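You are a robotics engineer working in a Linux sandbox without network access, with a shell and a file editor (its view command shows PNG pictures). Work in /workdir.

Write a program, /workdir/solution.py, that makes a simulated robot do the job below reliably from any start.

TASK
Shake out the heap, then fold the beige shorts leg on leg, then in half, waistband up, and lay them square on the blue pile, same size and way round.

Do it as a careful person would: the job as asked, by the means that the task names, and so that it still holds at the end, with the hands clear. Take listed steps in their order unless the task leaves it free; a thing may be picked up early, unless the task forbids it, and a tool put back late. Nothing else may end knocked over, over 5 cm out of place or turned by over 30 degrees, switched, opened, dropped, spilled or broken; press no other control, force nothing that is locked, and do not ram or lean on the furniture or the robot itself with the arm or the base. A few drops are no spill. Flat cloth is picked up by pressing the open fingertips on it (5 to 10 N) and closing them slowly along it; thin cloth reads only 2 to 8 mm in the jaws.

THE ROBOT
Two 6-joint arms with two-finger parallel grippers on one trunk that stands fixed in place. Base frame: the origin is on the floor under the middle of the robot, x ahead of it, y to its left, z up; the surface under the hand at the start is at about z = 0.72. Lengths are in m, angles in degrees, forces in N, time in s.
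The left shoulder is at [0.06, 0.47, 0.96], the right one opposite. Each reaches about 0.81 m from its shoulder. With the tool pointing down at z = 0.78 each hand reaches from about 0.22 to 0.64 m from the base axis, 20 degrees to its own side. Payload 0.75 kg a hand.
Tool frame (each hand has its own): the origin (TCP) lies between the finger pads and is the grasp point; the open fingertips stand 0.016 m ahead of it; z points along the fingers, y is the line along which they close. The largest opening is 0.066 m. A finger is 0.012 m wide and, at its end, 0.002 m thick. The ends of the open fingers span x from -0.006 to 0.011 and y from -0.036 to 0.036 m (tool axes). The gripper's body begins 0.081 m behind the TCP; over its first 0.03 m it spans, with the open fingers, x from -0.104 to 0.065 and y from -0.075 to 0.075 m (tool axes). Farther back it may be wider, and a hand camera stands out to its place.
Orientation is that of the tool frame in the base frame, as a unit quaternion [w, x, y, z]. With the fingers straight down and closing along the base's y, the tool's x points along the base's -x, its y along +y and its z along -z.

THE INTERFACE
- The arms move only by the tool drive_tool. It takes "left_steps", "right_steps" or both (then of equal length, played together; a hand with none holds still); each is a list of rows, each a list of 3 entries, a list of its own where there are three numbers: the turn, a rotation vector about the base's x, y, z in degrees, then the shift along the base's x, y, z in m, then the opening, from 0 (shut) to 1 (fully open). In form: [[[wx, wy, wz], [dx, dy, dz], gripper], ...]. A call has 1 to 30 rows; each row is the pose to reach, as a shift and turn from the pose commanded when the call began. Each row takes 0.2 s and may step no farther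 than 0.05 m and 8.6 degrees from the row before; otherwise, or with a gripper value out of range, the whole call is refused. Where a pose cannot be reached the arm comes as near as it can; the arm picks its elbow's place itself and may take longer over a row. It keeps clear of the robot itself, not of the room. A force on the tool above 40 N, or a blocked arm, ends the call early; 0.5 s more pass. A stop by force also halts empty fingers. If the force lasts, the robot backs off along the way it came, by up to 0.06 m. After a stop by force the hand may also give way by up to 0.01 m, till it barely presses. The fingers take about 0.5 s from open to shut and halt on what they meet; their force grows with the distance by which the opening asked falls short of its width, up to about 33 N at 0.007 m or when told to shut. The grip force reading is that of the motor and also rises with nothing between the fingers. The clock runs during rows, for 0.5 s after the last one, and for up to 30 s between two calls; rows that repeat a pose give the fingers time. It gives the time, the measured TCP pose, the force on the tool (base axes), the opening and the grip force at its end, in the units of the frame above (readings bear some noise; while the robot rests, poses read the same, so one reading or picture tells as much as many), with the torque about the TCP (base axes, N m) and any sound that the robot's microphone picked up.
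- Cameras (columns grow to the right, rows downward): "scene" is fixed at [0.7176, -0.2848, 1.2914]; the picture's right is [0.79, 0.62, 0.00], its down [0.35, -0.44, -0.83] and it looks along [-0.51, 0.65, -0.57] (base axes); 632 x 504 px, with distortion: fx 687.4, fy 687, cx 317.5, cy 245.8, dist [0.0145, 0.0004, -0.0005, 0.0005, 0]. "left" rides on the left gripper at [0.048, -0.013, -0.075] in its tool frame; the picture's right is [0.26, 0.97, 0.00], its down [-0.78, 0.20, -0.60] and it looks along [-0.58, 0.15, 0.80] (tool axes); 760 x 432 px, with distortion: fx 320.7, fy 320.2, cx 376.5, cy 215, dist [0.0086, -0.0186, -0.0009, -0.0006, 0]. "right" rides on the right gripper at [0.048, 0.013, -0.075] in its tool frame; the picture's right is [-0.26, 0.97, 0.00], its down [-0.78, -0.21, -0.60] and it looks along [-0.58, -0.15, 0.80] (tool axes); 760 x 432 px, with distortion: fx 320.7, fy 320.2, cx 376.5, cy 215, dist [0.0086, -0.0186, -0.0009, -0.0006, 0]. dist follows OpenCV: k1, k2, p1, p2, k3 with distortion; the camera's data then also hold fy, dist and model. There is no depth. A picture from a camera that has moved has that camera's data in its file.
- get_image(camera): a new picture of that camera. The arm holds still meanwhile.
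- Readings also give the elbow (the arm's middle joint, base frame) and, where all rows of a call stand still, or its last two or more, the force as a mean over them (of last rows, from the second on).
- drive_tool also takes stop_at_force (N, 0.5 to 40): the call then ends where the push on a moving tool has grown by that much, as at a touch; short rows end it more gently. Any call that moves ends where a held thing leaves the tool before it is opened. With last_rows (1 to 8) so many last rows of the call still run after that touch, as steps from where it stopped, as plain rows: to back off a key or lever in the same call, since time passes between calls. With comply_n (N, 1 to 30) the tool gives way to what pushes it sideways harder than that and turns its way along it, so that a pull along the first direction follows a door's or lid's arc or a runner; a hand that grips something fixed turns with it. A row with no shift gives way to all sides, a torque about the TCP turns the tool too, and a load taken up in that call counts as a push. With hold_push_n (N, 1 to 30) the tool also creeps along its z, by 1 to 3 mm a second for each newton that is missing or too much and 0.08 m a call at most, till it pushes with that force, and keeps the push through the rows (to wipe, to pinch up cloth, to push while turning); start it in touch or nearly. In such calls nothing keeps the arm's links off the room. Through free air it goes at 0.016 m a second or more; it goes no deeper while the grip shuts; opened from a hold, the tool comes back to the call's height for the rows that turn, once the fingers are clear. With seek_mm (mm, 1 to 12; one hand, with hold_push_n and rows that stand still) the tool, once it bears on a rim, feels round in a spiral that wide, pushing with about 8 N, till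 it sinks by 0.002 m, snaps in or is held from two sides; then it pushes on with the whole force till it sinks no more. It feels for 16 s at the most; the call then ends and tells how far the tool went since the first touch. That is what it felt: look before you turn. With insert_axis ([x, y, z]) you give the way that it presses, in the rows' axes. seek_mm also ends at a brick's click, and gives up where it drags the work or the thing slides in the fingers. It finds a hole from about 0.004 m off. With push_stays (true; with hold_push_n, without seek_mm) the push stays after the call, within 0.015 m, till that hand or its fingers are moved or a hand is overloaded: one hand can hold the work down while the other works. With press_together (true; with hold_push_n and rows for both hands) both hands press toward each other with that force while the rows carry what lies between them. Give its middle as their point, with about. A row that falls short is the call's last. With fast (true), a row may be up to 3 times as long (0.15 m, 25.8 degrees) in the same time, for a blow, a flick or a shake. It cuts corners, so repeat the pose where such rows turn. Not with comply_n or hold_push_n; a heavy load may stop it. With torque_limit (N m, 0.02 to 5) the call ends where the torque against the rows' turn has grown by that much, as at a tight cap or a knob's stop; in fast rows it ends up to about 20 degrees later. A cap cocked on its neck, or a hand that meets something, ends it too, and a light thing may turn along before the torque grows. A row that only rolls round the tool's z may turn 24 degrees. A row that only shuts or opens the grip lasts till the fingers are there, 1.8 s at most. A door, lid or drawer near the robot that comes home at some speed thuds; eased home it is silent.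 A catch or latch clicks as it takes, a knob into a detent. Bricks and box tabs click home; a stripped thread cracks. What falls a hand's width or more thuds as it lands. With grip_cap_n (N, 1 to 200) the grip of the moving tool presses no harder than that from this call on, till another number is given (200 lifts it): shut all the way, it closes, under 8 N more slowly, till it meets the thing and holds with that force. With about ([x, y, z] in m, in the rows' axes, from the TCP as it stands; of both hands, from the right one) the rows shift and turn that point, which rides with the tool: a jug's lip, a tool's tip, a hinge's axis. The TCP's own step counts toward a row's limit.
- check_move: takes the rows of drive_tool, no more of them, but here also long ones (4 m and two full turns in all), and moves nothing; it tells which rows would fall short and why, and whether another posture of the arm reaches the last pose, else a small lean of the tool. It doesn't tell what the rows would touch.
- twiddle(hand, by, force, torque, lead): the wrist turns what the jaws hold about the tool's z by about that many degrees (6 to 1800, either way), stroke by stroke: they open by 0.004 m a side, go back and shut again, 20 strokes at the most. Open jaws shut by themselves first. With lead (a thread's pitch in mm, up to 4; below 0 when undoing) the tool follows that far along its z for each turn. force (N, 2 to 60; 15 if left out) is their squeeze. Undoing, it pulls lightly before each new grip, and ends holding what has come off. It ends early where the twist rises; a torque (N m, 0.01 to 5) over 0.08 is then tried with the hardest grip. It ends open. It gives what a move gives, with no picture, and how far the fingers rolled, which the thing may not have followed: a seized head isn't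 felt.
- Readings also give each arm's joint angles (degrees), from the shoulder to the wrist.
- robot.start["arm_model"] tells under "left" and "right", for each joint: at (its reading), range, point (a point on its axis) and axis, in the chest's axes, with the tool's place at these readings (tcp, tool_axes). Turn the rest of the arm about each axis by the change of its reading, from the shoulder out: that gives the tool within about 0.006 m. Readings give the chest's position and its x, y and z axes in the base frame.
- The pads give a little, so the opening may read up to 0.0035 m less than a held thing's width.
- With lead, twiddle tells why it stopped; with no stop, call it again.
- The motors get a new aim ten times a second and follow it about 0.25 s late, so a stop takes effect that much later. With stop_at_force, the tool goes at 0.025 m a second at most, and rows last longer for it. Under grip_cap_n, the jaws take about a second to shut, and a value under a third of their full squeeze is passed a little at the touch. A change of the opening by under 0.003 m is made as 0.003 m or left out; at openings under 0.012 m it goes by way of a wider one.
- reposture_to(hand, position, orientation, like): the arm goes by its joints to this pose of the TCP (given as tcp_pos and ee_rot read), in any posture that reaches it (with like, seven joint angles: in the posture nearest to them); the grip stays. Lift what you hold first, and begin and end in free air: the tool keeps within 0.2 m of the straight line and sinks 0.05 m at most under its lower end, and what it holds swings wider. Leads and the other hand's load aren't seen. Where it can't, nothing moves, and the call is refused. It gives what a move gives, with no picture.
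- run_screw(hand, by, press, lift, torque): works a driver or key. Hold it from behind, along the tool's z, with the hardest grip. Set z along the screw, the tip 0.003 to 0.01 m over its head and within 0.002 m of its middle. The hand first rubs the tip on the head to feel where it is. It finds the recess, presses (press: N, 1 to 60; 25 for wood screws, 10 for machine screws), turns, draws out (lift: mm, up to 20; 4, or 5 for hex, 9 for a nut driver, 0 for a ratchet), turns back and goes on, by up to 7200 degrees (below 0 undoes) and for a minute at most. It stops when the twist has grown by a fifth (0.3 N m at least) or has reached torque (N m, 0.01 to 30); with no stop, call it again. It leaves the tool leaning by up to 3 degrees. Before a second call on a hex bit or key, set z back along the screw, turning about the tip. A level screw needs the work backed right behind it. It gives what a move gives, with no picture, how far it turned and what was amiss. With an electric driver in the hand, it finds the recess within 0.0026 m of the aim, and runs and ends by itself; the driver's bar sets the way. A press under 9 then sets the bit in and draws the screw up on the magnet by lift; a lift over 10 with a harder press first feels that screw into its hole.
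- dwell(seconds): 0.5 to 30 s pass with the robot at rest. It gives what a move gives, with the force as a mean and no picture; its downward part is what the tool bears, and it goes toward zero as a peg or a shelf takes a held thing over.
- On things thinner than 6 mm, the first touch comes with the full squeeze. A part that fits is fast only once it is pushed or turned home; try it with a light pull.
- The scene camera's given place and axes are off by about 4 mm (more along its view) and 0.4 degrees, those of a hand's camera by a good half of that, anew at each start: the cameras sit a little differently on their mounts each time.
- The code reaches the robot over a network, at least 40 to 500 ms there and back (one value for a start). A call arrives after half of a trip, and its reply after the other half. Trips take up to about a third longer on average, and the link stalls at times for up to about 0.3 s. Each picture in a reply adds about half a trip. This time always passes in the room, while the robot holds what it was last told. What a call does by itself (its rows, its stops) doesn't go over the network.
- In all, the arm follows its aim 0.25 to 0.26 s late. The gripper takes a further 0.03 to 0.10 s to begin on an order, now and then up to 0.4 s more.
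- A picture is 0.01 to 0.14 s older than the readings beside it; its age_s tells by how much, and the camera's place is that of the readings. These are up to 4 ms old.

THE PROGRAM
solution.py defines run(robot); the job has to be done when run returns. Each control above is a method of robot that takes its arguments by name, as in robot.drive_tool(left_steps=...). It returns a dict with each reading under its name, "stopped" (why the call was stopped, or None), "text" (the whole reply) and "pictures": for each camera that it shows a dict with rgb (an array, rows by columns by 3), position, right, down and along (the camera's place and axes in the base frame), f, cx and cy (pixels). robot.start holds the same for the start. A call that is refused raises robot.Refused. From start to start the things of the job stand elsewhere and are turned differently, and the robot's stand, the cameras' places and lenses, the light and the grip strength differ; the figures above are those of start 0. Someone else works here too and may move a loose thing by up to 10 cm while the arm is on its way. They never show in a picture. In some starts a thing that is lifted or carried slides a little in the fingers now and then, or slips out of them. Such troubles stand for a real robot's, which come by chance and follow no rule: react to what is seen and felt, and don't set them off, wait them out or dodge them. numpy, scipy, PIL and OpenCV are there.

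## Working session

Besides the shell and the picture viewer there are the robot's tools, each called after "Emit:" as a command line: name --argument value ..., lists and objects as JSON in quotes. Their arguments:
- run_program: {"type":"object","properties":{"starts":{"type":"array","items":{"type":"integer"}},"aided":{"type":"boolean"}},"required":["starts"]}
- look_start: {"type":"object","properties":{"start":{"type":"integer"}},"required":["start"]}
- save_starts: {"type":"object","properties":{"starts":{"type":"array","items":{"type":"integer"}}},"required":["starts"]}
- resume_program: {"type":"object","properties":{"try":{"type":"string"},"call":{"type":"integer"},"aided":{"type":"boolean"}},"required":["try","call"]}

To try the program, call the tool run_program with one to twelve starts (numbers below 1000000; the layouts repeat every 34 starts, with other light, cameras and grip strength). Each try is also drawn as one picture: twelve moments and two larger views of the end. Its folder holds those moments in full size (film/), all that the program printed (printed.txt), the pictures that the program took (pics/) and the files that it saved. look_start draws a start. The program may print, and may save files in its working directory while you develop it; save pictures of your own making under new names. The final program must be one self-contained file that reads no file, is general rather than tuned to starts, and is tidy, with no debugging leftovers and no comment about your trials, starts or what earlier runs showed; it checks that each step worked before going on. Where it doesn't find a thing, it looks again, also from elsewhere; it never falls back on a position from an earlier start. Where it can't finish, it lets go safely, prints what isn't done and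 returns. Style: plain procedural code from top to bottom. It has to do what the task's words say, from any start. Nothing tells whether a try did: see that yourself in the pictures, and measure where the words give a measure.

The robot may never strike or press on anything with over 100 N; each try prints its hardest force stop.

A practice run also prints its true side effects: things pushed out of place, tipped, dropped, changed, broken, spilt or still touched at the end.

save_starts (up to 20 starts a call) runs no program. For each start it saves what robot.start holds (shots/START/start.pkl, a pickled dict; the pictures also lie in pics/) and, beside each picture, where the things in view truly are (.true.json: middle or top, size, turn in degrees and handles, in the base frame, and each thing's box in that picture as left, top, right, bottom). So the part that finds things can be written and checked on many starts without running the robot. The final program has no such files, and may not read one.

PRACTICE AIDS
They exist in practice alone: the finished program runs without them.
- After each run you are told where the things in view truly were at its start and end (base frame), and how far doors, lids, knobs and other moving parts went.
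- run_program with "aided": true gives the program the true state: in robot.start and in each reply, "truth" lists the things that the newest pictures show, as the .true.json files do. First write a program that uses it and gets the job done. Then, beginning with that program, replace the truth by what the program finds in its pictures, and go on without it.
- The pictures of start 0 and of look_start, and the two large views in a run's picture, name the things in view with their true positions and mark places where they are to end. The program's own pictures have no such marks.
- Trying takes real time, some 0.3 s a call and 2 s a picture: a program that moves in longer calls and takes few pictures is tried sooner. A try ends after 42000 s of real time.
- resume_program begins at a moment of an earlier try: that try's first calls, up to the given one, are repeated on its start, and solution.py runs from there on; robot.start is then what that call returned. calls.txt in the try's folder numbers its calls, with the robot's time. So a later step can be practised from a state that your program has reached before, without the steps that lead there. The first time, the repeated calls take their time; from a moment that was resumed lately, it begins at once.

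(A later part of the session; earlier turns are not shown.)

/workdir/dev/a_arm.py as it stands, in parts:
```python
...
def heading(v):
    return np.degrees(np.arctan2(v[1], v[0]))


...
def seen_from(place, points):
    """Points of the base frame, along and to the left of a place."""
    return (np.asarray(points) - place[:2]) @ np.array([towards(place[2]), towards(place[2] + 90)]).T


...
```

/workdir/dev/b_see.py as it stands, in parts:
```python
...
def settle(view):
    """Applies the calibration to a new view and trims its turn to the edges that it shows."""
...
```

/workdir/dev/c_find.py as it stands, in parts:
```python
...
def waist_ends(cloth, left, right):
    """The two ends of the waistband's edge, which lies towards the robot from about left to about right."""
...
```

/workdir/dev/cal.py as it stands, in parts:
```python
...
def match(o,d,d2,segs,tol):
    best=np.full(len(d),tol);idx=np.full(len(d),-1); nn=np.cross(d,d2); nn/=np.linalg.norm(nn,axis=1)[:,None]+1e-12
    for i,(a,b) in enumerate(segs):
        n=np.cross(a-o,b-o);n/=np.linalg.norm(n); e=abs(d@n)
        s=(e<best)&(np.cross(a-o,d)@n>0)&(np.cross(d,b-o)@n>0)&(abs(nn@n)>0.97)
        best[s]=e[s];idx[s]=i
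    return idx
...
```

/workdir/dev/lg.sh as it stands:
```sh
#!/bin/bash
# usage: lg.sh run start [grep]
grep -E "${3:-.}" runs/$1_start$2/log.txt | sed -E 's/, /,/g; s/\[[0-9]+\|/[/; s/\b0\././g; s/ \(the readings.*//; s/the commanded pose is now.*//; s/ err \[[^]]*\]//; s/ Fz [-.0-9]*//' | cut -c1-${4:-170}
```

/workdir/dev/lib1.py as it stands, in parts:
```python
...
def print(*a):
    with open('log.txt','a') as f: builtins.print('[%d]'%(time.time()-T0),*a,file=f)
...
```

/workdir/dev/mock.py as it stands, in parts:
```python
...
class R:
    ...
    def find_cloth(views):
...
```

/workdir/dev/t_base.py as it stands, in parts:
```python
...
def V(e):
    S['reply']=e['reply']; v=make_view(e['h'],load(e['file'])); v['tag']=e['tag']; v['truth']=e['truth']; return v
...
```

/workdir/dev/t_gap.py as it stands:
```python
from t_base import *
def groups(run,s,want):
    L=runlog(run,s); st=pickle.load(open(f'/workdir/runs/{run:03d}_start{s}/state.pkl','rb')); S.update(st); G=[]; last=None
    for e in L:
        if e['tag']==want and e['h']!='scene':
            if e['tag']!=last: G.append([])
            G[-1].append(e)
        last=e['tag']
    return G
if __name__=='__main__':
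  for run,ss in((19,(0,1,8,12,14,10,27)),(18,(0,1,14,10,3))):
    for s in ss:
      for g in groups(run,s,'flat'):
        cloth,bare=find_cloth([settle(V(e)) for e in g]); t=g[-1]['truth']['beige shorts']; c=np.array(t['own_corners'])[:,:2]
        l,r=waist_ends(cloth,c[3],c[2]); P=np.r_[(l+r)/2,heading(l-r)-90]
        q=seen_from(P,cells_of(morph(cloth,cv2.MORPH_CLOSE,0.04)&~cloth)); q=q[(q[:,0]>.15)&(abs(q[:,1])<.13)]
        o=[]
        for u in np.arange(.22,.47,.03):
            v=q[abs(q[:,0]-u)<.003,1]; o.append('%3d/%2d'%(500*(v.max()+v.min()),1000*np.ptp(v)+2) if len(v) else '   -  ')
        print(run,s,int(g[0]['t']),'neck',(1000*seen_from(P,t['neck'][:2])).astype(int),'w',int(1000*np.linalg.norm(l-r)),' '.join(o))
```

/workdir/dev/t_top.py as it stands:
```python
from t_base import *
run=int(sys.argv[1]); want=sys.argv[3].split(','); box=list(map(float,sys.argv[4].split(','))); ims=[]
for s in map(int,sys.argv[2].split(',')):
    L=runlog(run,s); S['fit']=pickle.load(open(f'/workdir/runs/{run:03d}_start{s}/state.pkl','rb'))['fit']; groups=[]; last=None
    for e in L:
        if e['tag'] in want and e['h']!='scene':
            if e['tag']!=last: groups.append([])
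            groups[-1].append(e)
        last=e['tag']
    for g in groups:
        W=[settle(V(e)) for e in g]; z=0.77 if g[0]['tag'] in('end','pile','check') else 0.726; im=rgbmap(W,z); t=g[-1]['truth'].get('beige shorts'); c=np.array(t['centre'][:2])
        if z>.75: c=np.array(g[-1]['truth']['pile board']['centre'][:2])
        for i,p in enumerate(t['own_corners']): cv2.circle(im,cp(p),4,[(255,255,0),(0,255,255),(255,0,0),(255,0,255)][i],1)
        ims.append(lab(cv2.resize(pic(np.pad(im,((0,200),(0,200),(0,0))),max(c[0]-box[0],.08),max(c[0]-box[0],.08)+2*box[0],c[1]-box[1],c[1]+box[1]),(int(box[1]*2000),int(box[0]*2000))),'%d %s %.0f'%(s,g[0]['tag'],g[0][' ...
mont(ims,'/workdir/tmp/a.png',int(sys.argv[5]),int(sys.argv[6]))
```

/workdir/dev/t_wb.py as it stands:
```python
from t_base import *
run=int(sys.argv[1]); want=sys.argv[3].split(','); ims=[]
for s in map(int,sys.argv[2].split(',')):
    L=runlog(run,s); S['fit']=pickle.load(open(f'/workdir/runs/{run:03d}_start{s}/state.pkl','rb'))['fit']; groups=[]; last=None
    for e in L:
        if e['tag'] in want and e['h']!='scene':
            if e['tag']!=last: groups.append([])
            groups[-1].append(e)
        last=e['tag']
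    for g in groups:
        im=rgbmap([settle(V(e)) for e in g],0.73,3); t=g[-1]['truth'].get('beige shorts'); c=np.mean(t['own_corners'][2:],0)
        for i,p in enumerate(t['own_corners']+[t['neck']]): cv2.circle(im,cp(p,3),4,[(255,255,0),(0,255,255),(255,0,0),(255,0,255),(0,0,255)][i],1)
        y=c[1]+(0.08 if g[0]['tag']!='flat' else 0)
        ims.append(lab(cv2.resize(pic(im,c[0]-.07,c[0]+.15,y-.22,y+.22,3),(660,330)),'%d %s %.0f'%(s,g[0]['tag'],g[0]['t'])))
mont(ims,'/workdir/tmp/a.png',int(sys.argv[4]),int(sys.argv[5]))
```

View /workdir/tmp/a.png

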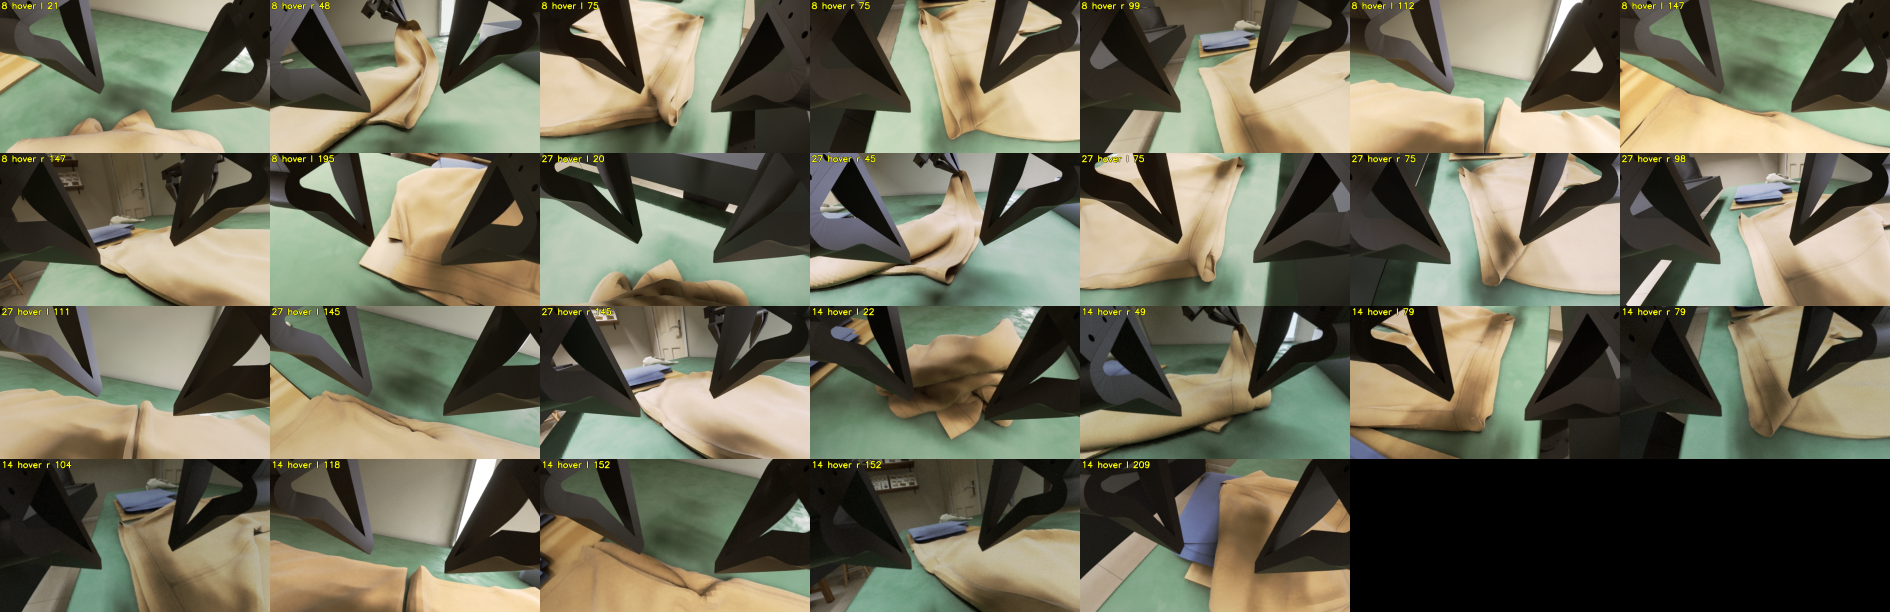

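```bash
cd /workdir; for s in 0 1 6 8 12 14 10 21 3 5 17 27; do echo -n "$s "; dev/lg.sh 020 $s '\] (start|inseams|span|flat)' 120 | head -7 | sed -E "s/^\[[0-9.]*\] //; s/inseams (\[[^]]*\]) ([^ ]*) \[[^]]*\] \[[^]]*\]/I \1 \2 gap/; s/flat \[[^]]*\] \[[^]]*\]/F/; s/start [0-9]* //; s/'//g" | tr '\n' '|'; echo; done; cd dev; python3 t_top.py 20 12,3,5,17,0,10 flat,gap0,gap1 0.3,0.36 7 270
```

```text
0 {FLIP: 180,PULL: .13,WIPES: 1,RIDGE: 0}|   corner * [.552,.168] 95 round 2.0 runs [.086,.046] span .0|   corner   [.503,.24] 97 round 4.9 runs [.046,.048] span .0|   corner   [.411,-.019] 125 round 5.9 runs [.118,.126] span .0|   corner * [.536,.011] 120 round 6.6 runs [.038,.066] span .0|   corner   [.447,.264] 126 round 6.7 runs [.104,.042] span .0|   corner   [.344,.062] 128 round 7.3 runs [.052,.178] span .0|
1 {FLIP: 0,PULL: .13,WIPES: 0,RIDGE: 1}|   corner * [.308,.047] 91 round 2.4 runs [.06,.052] span .0|   corner   [.358,-.026] 82 round 4.8 runs [.134,.054] span .0|   corner   [.449,.233] 134 round 6.6 runs [.112,.08] span .0|   corner   [.516,.013] 132 round 6.8 runs [.186,.062] span .0|   corner * [.301,.014] 101 round 2.9 runs [.19,.076] span .344|F .37 .982|
6 {FLIP: 0,PULL: .06,WIPES: 1,RIDGE: 0}|   corner * [.309,.149] 93 round 2.3 runs [.058,.052] span .0|   corner   [.358,.074] 81 round 4.9 runs [.142,.056] span .0|   corner   [.515,.114] 125 round 6.4 runs [.114,.068] span .0|   corner   [.503,.293] 125 round 6.3 runs [.046,.05] span .25|   corner * [.36,.076] 104 round 3.6 runs [.056,.052] span .287|   corner   [.43,.033] 127 round 5.9 runs [.082,.058] span .238|
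8 {FLIP: 180,PULL: .13,WIPES: 1,RIDGE: 1}|   corner * [.555,.114] 93 round 1.4 runs [.076,.042] span .0|   corner   [.417,-.071] 127 round 5.7 runs [.11,.124] span .0|   corner   [.506,.183] 106 round 5.7 runs [.044,.038] span .0|   corner   [.464,.208] 127 round 6.4 runs [.104,.07] span .0|   corner   [.559,.012] 133 round 7.6 runs [.05,.044] span .0|   corner   [.459,.296] 123 round 6.6 runs [.05,.038] span .297|
12 {FLIP: 180,PULL: .13,WIPES: 0,RIDGE: 0}|   corner * [.555,.069] 89 round 2.7 runs [.07,.04] span .0|   corner   [.384,.153] 123 round 5.5 runs [.088,.128] span .0|   corner   [.501,.14] 125 round 6.2 runs [.074,.042] span .0|   corner   [.411,-.114] 130 round 6.7 runs [.096,.124] span .0|   corner   [.351,.111] 122 round 6.8 runs [.056,.042] span .0|   corner   [.558,-.035] 131 round 7.6 runs [.054,.038] span .0|
14 {FLIP: 0,PULL: .06,WIPES: 1,RIDGE: 1}|   corner * [.357,.055] 93 round 2.1 runs [.062,.054] span .0|   corner   [.402,-.012] 80 round 6.4 runs [.05,.038] span .0|   corner   [.568,.021] 128 round 7.0 runs [.186,.068] span .0|   corner * [.376,.213] 133 round 7.0 runs [.04,.056] span .0|   corner   [.215,.421] 104 round 2.7 runs [.172,.054] span .542|   corner * [.39,.036] 108 round 5.2 runs [.048,.042] span .262|
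10 {FLIP: 0,PULL: .13,WIPES: 1,RIDGE: 0}|   corner * [.355,.003] 95 round 2.0 runs [.06,.058] span .0|   corner   [.404,-.069] 84 round 4.4 runs [.05,.052] span .0|   corner * [.371,.163] 132 round 6.4 runs [.04,.058] span .0|   corner   [.536,-.062] 132 round 7.2 runs [.056,.15] span .0|   corner   [.567,-.025] 133 round 7.3 runs [.2,.056] span .0|   corner * [.339,.024] 100 round 3.1 runs [.08,.052] span .308|
21 {FLIP: 180,PULL: .13,WIPES: 0,RIDGE: 1}|   corner * [.508,.224] 93 round 2.3 runs [.084,.044] span .0|   corner   [.46,.295] 89 round 4.3 runs [.064,.042] span .0|   corner   [.397,.325] 112 round 5.2 runs [.084,.038] span .0|   corner   [.373,.035] 124 round 5.6 runs [.142,.114] span .0|   corner * [.49,.066] 126 round 6.1 runs [.038,.058] span .0|   corner   [.303,.268] 131 round 7.0 runs [.066,.072] span .0|
3 {FLIP: 180,PULL: .06,WIPES: 1,RIDGE: 0}|   corner * [.562,.019] 96 round 2.8 runs [.078,.044] span .0|   corner   [.422,-.17] 119 round 4.3 runs [.124,.14] span .0|   corner   [.474,.119] 115 round 5.2 runs [.092,.038] span .0|   corner   [.353,-.089] 115 round 6.0 runs [.048,.052] span .0|   corner   [.366,.064] 128 round 6.5 runs [.07,.1] span .0|   corner   [.567,-.084] 133 round 6.8 runs [.06,.038] span .0|
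5 {FLIP: 0,PULL: .13,WIPES: 1,RIDGE: 1}|   corner * [.559,.015] 90 round 2.7 runs [.076,.042] span .0|   corner   [.415,-.163] 118 round 4.7 runs [.122,.094] span .0|   corner   [.464,.116] 120 round 5.6 runs [.084,.076] span .0|   corner   [.35,-.087] 109 round 6.0 runs [.046,.054] span .0|   corner   [.503,.085] 126 round 7.3 runs [.05,.04] span .0|   corner   [.735,.275] 121 round 3.2 runs [.034,.044] span .219|
17 {FLIP: 0,PULL: .13,WIPES: 0,RIDGE: 0}|   corner * [.355,-.098] 99 round 1.7 runs [.058,.058] span .0|   corner   [.401,-.171] 78 round 6.5 runs [.056,.05] span .0|   corner * [.351,.065] 117 round 6.9 runs [.152,.034] span .299|F .365 .963|F .377 .988|I [.709,.069] .095 gap .0|
27 {FLIP: 180,PULL: .06,WIPES: 1,RIDGE: 1}|   corner * [.303,.004] 95 round 2.3 runs [.056,.054] span .0|   corner   [.351,-.071] 80 round 6.2 runs [.136,.052] span .0|   corner * [.322,.161] 131 round 6.7 runs [.04,.062] span .0|   corner   [.51,-.033] 135 round 6.9 runs [.164,.062] span .0|   corner * [.33,.039] 90 round 2.3 runs [.182,.068] span .31|F .363 .967|
```

View /workdir/tmp/a.png

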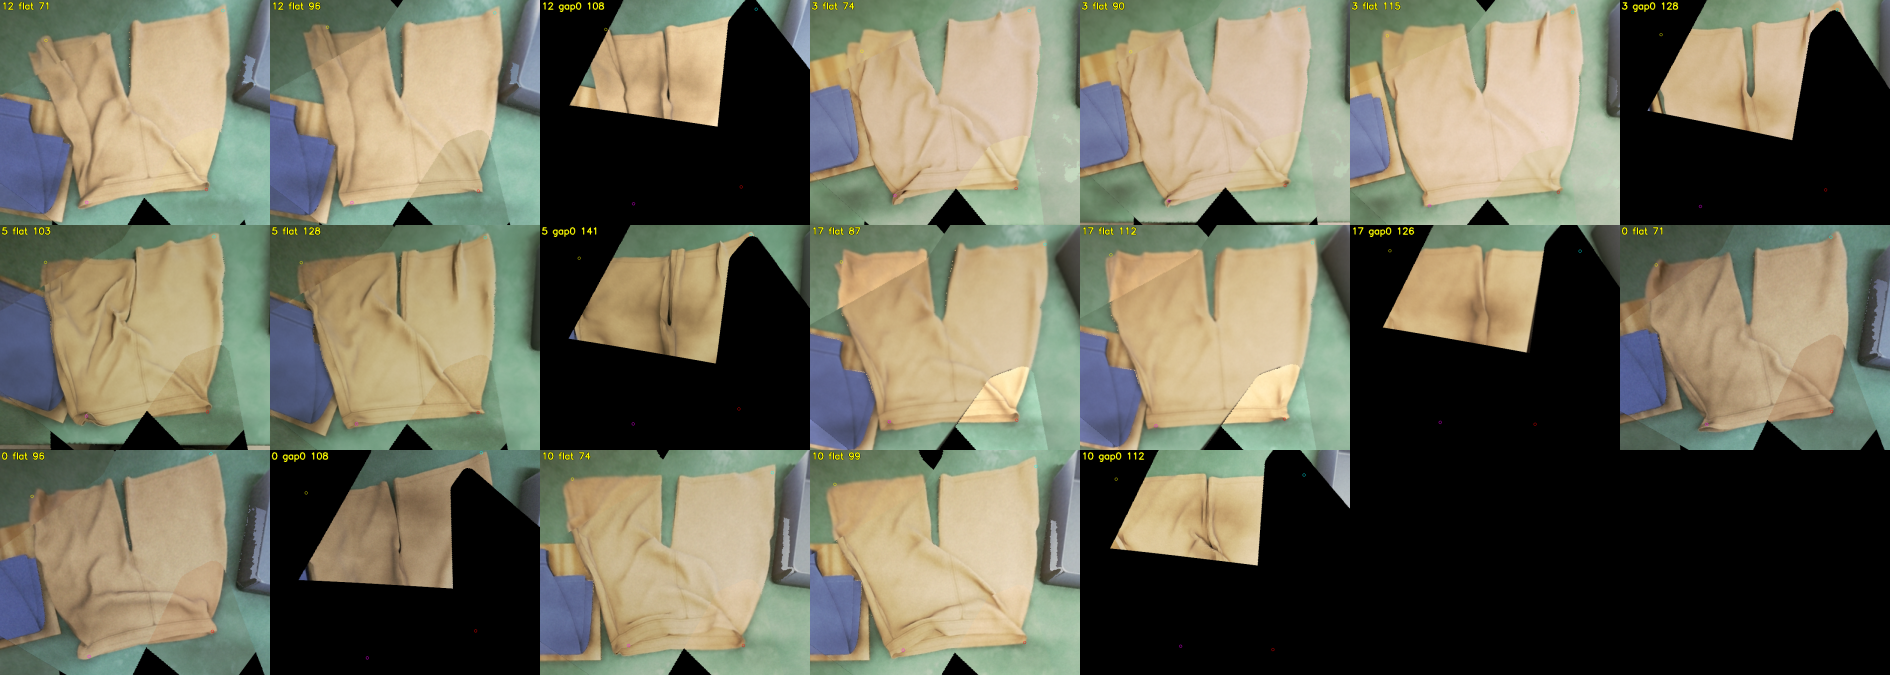

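```bash
cd /workdir; cat > dev/brief.py <<'EOF'
import re,sys
run=sys.argv[1]
for s in sys.argv[2].split(','):
    out=[]
    for l in open(f'/workdir/runs/{run}_start{s}/log.txt'):
        m=re.match(r'\[\d+\|([\d.]+)\] +(\w+) ?(.*)',l); t,k,r=float(m[1]),m[2],m[3]; n=re.findall(r'-?\d+\.?\d*',r)
        if k=='start': out.append(re.sub(r"[' {}]",'',r.split(' ',1)[1]))
        if k=='TRUTH' and r.startswith('fan'): out.append(r.split()[0])
        if k=='VISION': out.append('WRONG')
        if k=='flat': out.append('F%d %s/%s'%(t,n[4],n[5]))
        if k=='inseams': out.append('I hem%s,%s rest%s gap%s'%(n[0],n[1],n[2],n[7]))
        if k=='span': out.append('span%s/%s'%(n[0],n[1]))
        if k=='no': out.append('NOTOOL')
        if k=='doubled': out.append('D%d'%t); break
    print(s,' '.join(out).replace('0.','.'))
EOF
python3 dev/brief.py 020 0,1,6,8,12,14,10,21,3,5,17,27; cd dev; python3 t_top.py 20 12,3,5,17,10,6 doubled 0.22,0.33 3 560
```

```text
0 FLIP:180,PULL:.13,WIPES:1,RIDGE:0 fan3 F71 .364/.964 F95 .379/.982 I hem.7,.198 rest.035 gap.006 span.397/.383 D146
1 FLIP:0,PULL:.13,WIPES:0,RIDGE:1 fan3 F81 .37/.982 F105 .376/.976 I hem.709,.183 rest.035 gap.0 span.407/.393 D152
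6 FLIP:0,PULL:.06,WIPES:1,RIDGE:0 fan3 F91 .373/.944 F123 .376/.94 I hem.705,.164 rest.035 gap.0 span.395/.376 D183
8 FLIP:180,PULL:.13,WIPES:1,RIDGE:1 fan3 F72 .363/.967 F95 .372/.964 I hem.683,.106 rest.065 gap.018 span.375/.362 D142
12 FLIP:180,PULL:.13,WIPES:0,RIDGE:0 fan3 F71 .346/.935 F95 .384/.953 I hem.698,.105 rest.065 gap.0 span.379/.366 D140
14 FLIP:0,PULL:.06,WIPES:1,RIDGE:1 fan3 F75 .378/.973 F101 .38/.978 I hem.709,.145 rest.035 gap.0 span.407/.388 D148
10 FLIP:0,PULL:.13,WIPES:1,RIDGE:0 fan3 F74 .36/.962 F98 .372/.969 I hem.688,.114 rest.05 gap.0 span.4/.382 D148
21 FLIP:180,PULL:.13,WIPES:0,RIDGE:1 fan3 F86 .365/.972 F116 .371/.978 I hem.694,.148 rest.035 gap.0 span.399/.377 D169
3 FLIP:180,PULL:.06,WIPES:1,RIDGE:0 fan3 F73 .353/.927 F90 .347/.94 F114 .371/.964 I hem.725,.053 rest.185 gap.006 span.263/.247 D161
5 FLIP:0,PULL:.13,WIPES:1,RIDGE:1 fan3 fan16 fan26 fan3 F102 .372/.99 F128 .378/.993 I hem.708,.087 rest.095 gap.0 span.337/.323 D174
17 FLIP:0,PULL:.13,WIPES:0,RIDGE:0 fan3 fan16 F86 .365/.963 F112 .377/.988 I hem.709,.069 rest.095 gap.0 span.359/.341 D161
27 FLIP:180,PULL:.06,WIPES:1,RIDGE:1 fan3 F72 .363/.967 F95 .378/.977 I hem.708,.12 rest.065 gap.0 span.371/.353 D140
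```

View /workdir/tmp/a.png

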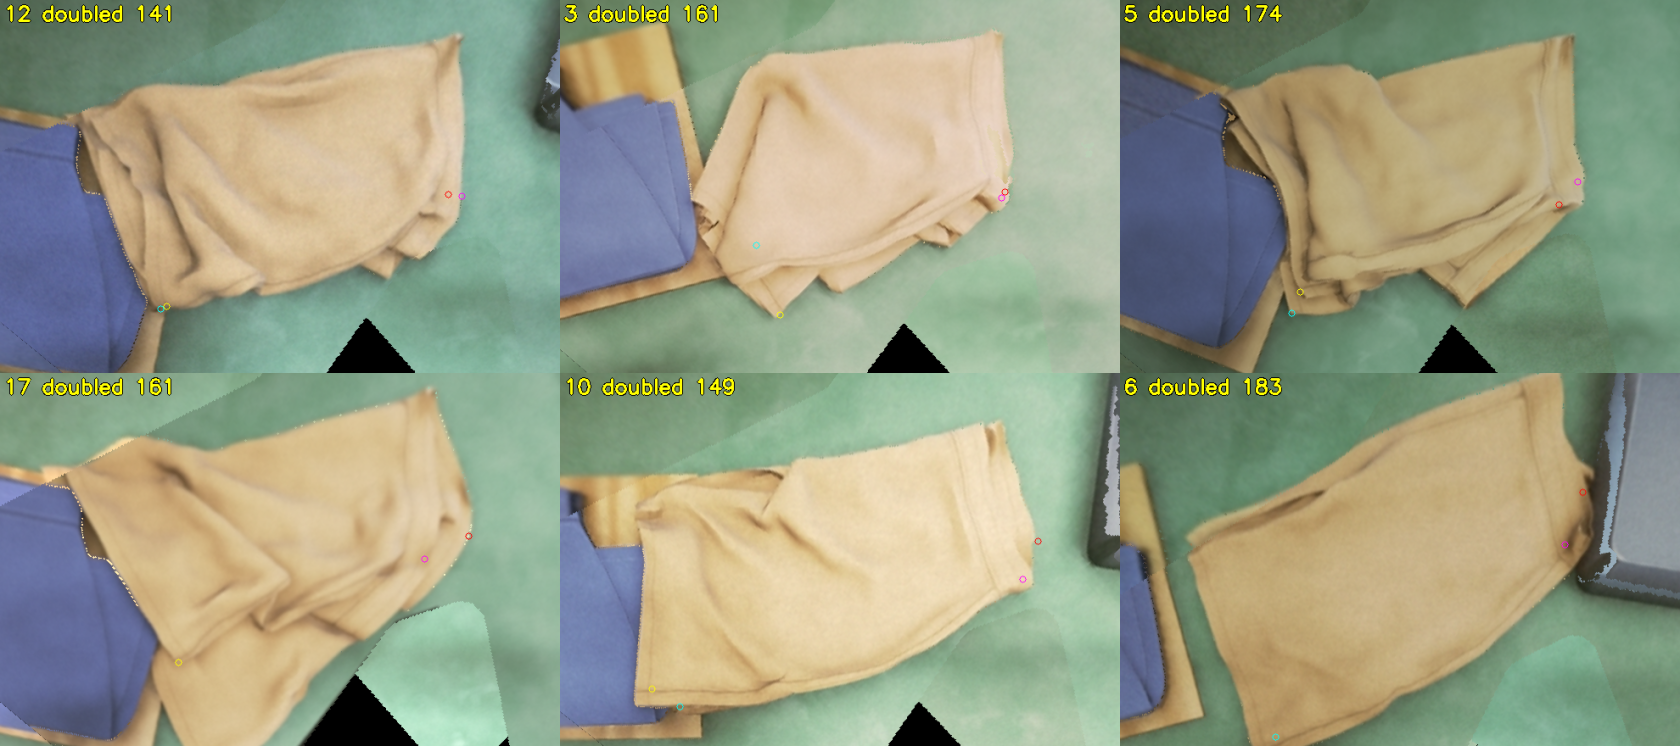

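```bash
cd /workdir/dev; python3 t_wb.py 20 0,12,3,5,17,1,8,14,10,21,27,6 flat 5 380; python3 - <<'EOF'
import sys; sys.path.insert(0,'/workdir/dev')
from t_gap import *
for s in (0,12,3,5,17,1,8,14,10,21,27,6):
    o=[]
    for g in groups(20,s,'flat'):
        cloth,bare=find_cloth([settle(V(e)) for e in g]); t=g[-1]['truth']['beige shorts']; c=np.array(t['own_corners'])
        l,r=waist_ends(cloth,c[3,:2],c[2,:2]); P=np.r_[(l+r)/2,heading(l-r)-90]; k=lambda p:(1000*p).astype(int).tolist()
        o.append('N%s z%d W1%s W2%s'%(k(seen_from(P,t['neck'][:2])),1000*t['neck'][2]-720,k(seen_from(P,c[3,:2])-seen_from(P,l)),k(seen_from(P,c[2,:2])-seen_from(P,r))))
    print(s,' | '.join(o))
EOF
```

```text
0 N[14, -24] z5 W1[22, -21] W2[9, 8] | N[20, -27] z5 W1[7, -28] W2[9, 13]
12 N[17, -19] z7 W1[16, -18] W2[0, 7] | N[7, -29] z5 W1[8, -34] W2[2, 12]
3 N[23, -20] z6 W1[22, -25] W2[0, 7] | N[18, -17] z6 W1[15, -18] W2[1, 13] | N[0, -21] z6 W1[1, -18] W2[-5, 8]
5 N[4, -31] z7 W1[22, -43] W2[0, 7] | N[1, -40] z7 W1[9, -42] W2[1, 9]
17 N[25, -20] z5 W1[23, -20] W2[4, 5] | N[3, -24] z6 W1[7, -22] W2[2, 9]
1 N[37, -38] z5 W1[24, -42] W2[7, 13] | N[23, -32] z5 W1[7, -34] W2[4, 17]
8 N[13, -7] z7 W1[18, -13] W2[7, 0] | N[10, -9] z5 W1[2, -10] W2[0, 0]
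14 N[23, -32] z6 W1[15, -36] W2[-3, 10] | N[8, -40] z8 W1[12, -43] W2[-4, 13]
10 N[48, -33] z4 W1[24, -50] W2[7, 5] | N[44, -25] z4 W1[18, -50] W2[2, 3]
21 N[24, -28] z6 W1[20, -31] W2[4, -1] | N[8, -21] z7 W1[9, -27] W2[0, -5]
27 N[21, -24] z7 W1[20, -17] W2[1, 10] | N[8, -30] z8 W1[11, -31] W2[1, 14]
6 N[17, -30] z6 W1[17, -32] W2[6, 7] | N[11, -32] z8 W1[4, -30] W2[5, 11]
```

View /workdir/tmp/a.png

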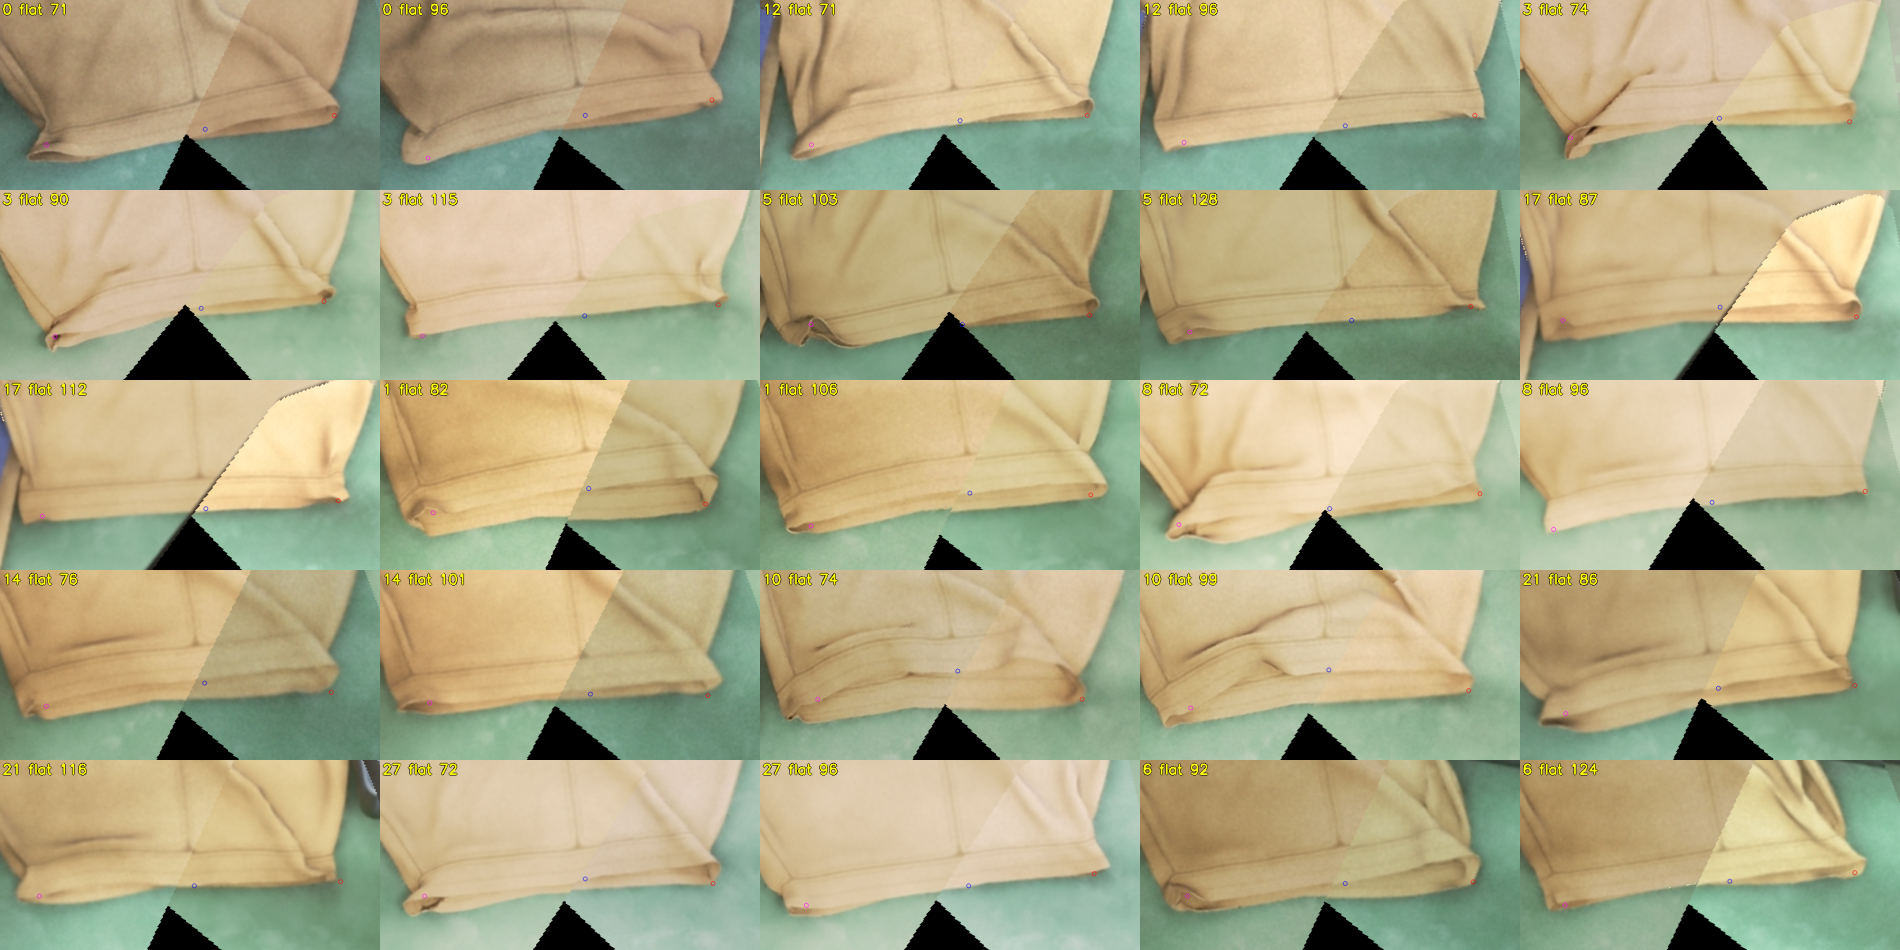

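```bash
cd /workdir; for s in 0 12 17; do dev/lg.sh 020 $s '\] shut left' | sed -n 4p; done; dev/lg.sh 020 6 'no tool|place|\] doubled' 110 | head -3; for s in 27 8 0; do dev/lg.sh 020 $s '\] (towed|stacked|folded)' 200 | sed -E 's/aim \[[^]]*\] //' | head -7; done; grep -h "None row" runs/020_start*/log.txt | sed -E 's/\[[0-9]+\|//; s/STOPPED None row [0-9]* \(//; s/the arm can.t take that pose from this posture; //' | cut -c1-90; sed -n '95,102p' runs/020_start8/calls.txt | cut -c1-200; cd dev; python3 t_top.py 20 0,10,1,8,14,27 end 0.24,0.26 5 370
```

```text
[155.7] shut left [.532,.235,.739] r [-.8,-.8,-.3] w 6.7 g 6.1
[149.5] shut left [.549,.218,.737] r [-1.1,-.9,-.5] w 6.2 g 6.9
[170.1] shut left [.539,.187,.742] r [-.8,-.7,.0] w 6.3 g 5.3
[169.1] place [.53,.28,105.0]
[183.1] doubled [.614,.27,111.063] [[-.012,.002],[-.02,.292]] true [[.222,.299],[.192,.287],[-.25,.146],[-.208
[183.1] no tool {'left': array([.61 ,.256]),'right': array([.36 ,.151])}
[166.3] folded [.488,.184,-48.0] oversize [.063,.071] gap .017 A [-.052,.088]
[173.4] towed .0 hand [.532,.534,.773] guess [.522,.397,-63.254] seen [.522,.391,-58.254] grip [-.116,.084]
[176.3] towed .0 hand [.421,.617,.777] guess [.477,.485,-31.571] seen [.481,.481,-28.571] grip [-.117,.091]
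[177.9] towed .001 hand [.327,.613,.779] guess [.432,.509,-7.284] seen [.44,.525,-6.284] grip [-.122,.076]
[180.7] towed .011 hand [.268,.617,.78] guess [.391,.542,.343] seen [.395,.552,2.343] grip [-.124,.07]
[188.9] stacked [.006,.003,-.109] .006
[169.8] folded [.518,.184,-58.5] oversize [.096,.073] gap .022 A [-.008,.118]
[176.8] towed .0 hand [.582,.539,.776] guess [.571,.423,-69.106] seen [.573,.405,-64.106] grip [-.116,.066]
[179.9] towed .0 hand [.442,.608,.784] guess [.51,.492,-30.127] seen [.522,.496,-24.127] grip [-.119,.069]
[181.7] towed .002 hand [.333,.57,.789] guess [.454,.506,2.612] seen [.46,.524,-.388] grip [-.128,.045]
[184.3] towed .004 hand [.266,.567,.792] guess [.398,.532,4.248] seen [.392,.548,5.248] grip [-.123,.031]
[192.7] stacked [-.005,-.007,-2.266] .014
[204.6] towed .007 hand [.512,.465,.778] guess [.387,.523,2.709] seen [.393,.529,8.709] grip [.108,-.081]
[172.2] folded [.552,.196,-26.0] oversize [.087,.068] gap .021 A [-.065,.024]
[179.5] towed .0 hand [.55,.535,.784] guess [.556,.409,-40.429] seen [.558,.401,-38.429] grip [-.09,.099]
[182.6] towed .0 hand [.448,.623,.785] guess [.506,.502,-16.596] seen [.534,.512,-18.596] grip [-.117,.077]
[184.5] towed .0 hand [.342,.608,.79] guess [.463,.537,3.087] seen [.479,.567,13.087] grip [-.124,.071]
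[187.3] towed .028 hand [.277,.589,.792] guess [.418,.564,19.546] seen [.414,.56,20.546] grip [-.118,.075]
[195.1] stacked [.01,-.004,11.139] .043
[204.8] stacked [.01,-.002,13.139] .05
136.3] row 3: joint 2 at its end (1 is at the shoulder); short by 0.004 m and 0.0 degrees)
164.1] row 5: the arm is stretched; short by 0.018 m and 1.0 degrees) [4, 7, 9, 15, 19]
167.3] row 13: short by 0.022 m and 0.0 degrees) [3, 10, 14]
171.9] row 8: short by 0.031 m and 12.0 degrees) [4, 7, 9, 15, 19]
183.3] row 1: short by 0.021 m and 14.0 degrees) [2, 3, 4, 5, 6, 7, 8, 9, 10]
184.1] row 1: short by 0.036 m and 16.0 degrees) [2, 3, 4, 5, 6, 7, 8, 9]
136.8] row 3: joint 2 at its end (1 is at the shoulder); short by 0.004 m and 0.0 degrees)
168.3] row 4: short by 0.027 m and 7.0 degrees) [4, 7, 9, 15, 19]
169.1] row 1: short by 0.012 m and 1.0 degrees) [3, 5, 12, 16]
159.7] row 7: short by 0.03 m and 13.0 degrees) [4, 6, 8, 14, 18]
163.7] row 11: short by 0.023 m and 1.0 degrees) [8, 12]
166.7] row 6: short by 0.016 m and 1.0 degrees) [4, 7, 9, 15, 19]
177.0] row 1: short by 0.018 m and 14.0 degrees) [2, 3, 4, 5, 6, 7, 8, 9, 10]
179.7] row 4: short by 0.009 m and 2.0 degrees) [4, 6, 8, 14, 18]
183.3] row 13: short by 0.009 m and 0.0 degrees) [2, 4, 11, 15]
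189.7] row 1: short by 0.007 m and 0.0 degrees) [1, 2, 3, 4]
198.2] row 17: short by 0.031 m and 1.0 degrees) [4, 6, 8, 14, 18]
66.6] row 7: the arm would meet the robot's body; short by 0.012 m and 0.0 degrees) [3, 6,
130.5] row 3: joint 2 at its end (1 is at the shoulder); short by 0.005 m and 0.0 degrees)
180.8] row 4: short by 0.008 m and 2.0 degrees) row 4 (row 4: joint 6 at its end (1 is at 
182.3] row 3: short by 0.027 m and 12.0 degrees) [2, 4, 11, 15]
194.1] row 4: joint 6 at its end (1 is at the shoulder); short by 0.016 m and 4.0 degrees)
194.8] row 1: joint 6 at its end (1 is at the shoulder); short by 0.011 m and 1.0 degrees)
195.9] row 1: short by 0.027 m and 8.0 degrees) [3, 10, 14]
200.1] row 5: joint 6 at its end (1 is at the shoulder); short by 0.011 m and 3.0 degrees)
206.7] row 9: joint 6 at its end (1 is at the shoulder); short by 0.039 m and 0.0 degrees)
208.1] row 2: joint 6 at its end (1 is at the shoulder); short by 0.037 m and 23.0 degrees
209.3] row 2: joint 6 at its end (1 is at the shoulder); short by 0.024 m and 16.0 degrees
211.0] row 2: joint 6 at its end (1 is at the shoulder); short by 0.029 m and 23.0 degrees
212.8] row 2: joint 6 at its end (1 is at the shoulder); short by 0.017 m and 12.0 degrees
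139.2] row 3: the arm would meet the robot's body; short by 0.015 m and 3.0 degrees) [3]
132.1] row 3: joint 2 at its end (1 is at the shoulder); short by 0.005 m and 0.0 degrees)
160.8] row 4: short by 0.025 m and 6.0 degrees) [4, 6, 8, 14, 18]
164.8] row 14: short by 0.011 m and 0.0 degrees) [2, 4, 11, 15]
95 148.0 s drive_tool
96 150.2 s drive_tool
97 152.7 s drive_tool
98 154.2 s drive_tool
99 157.3 s drive_tool
100 159.1 s drive_tool
101 159.2 s get_image
102 160.8 s drive_tool
```

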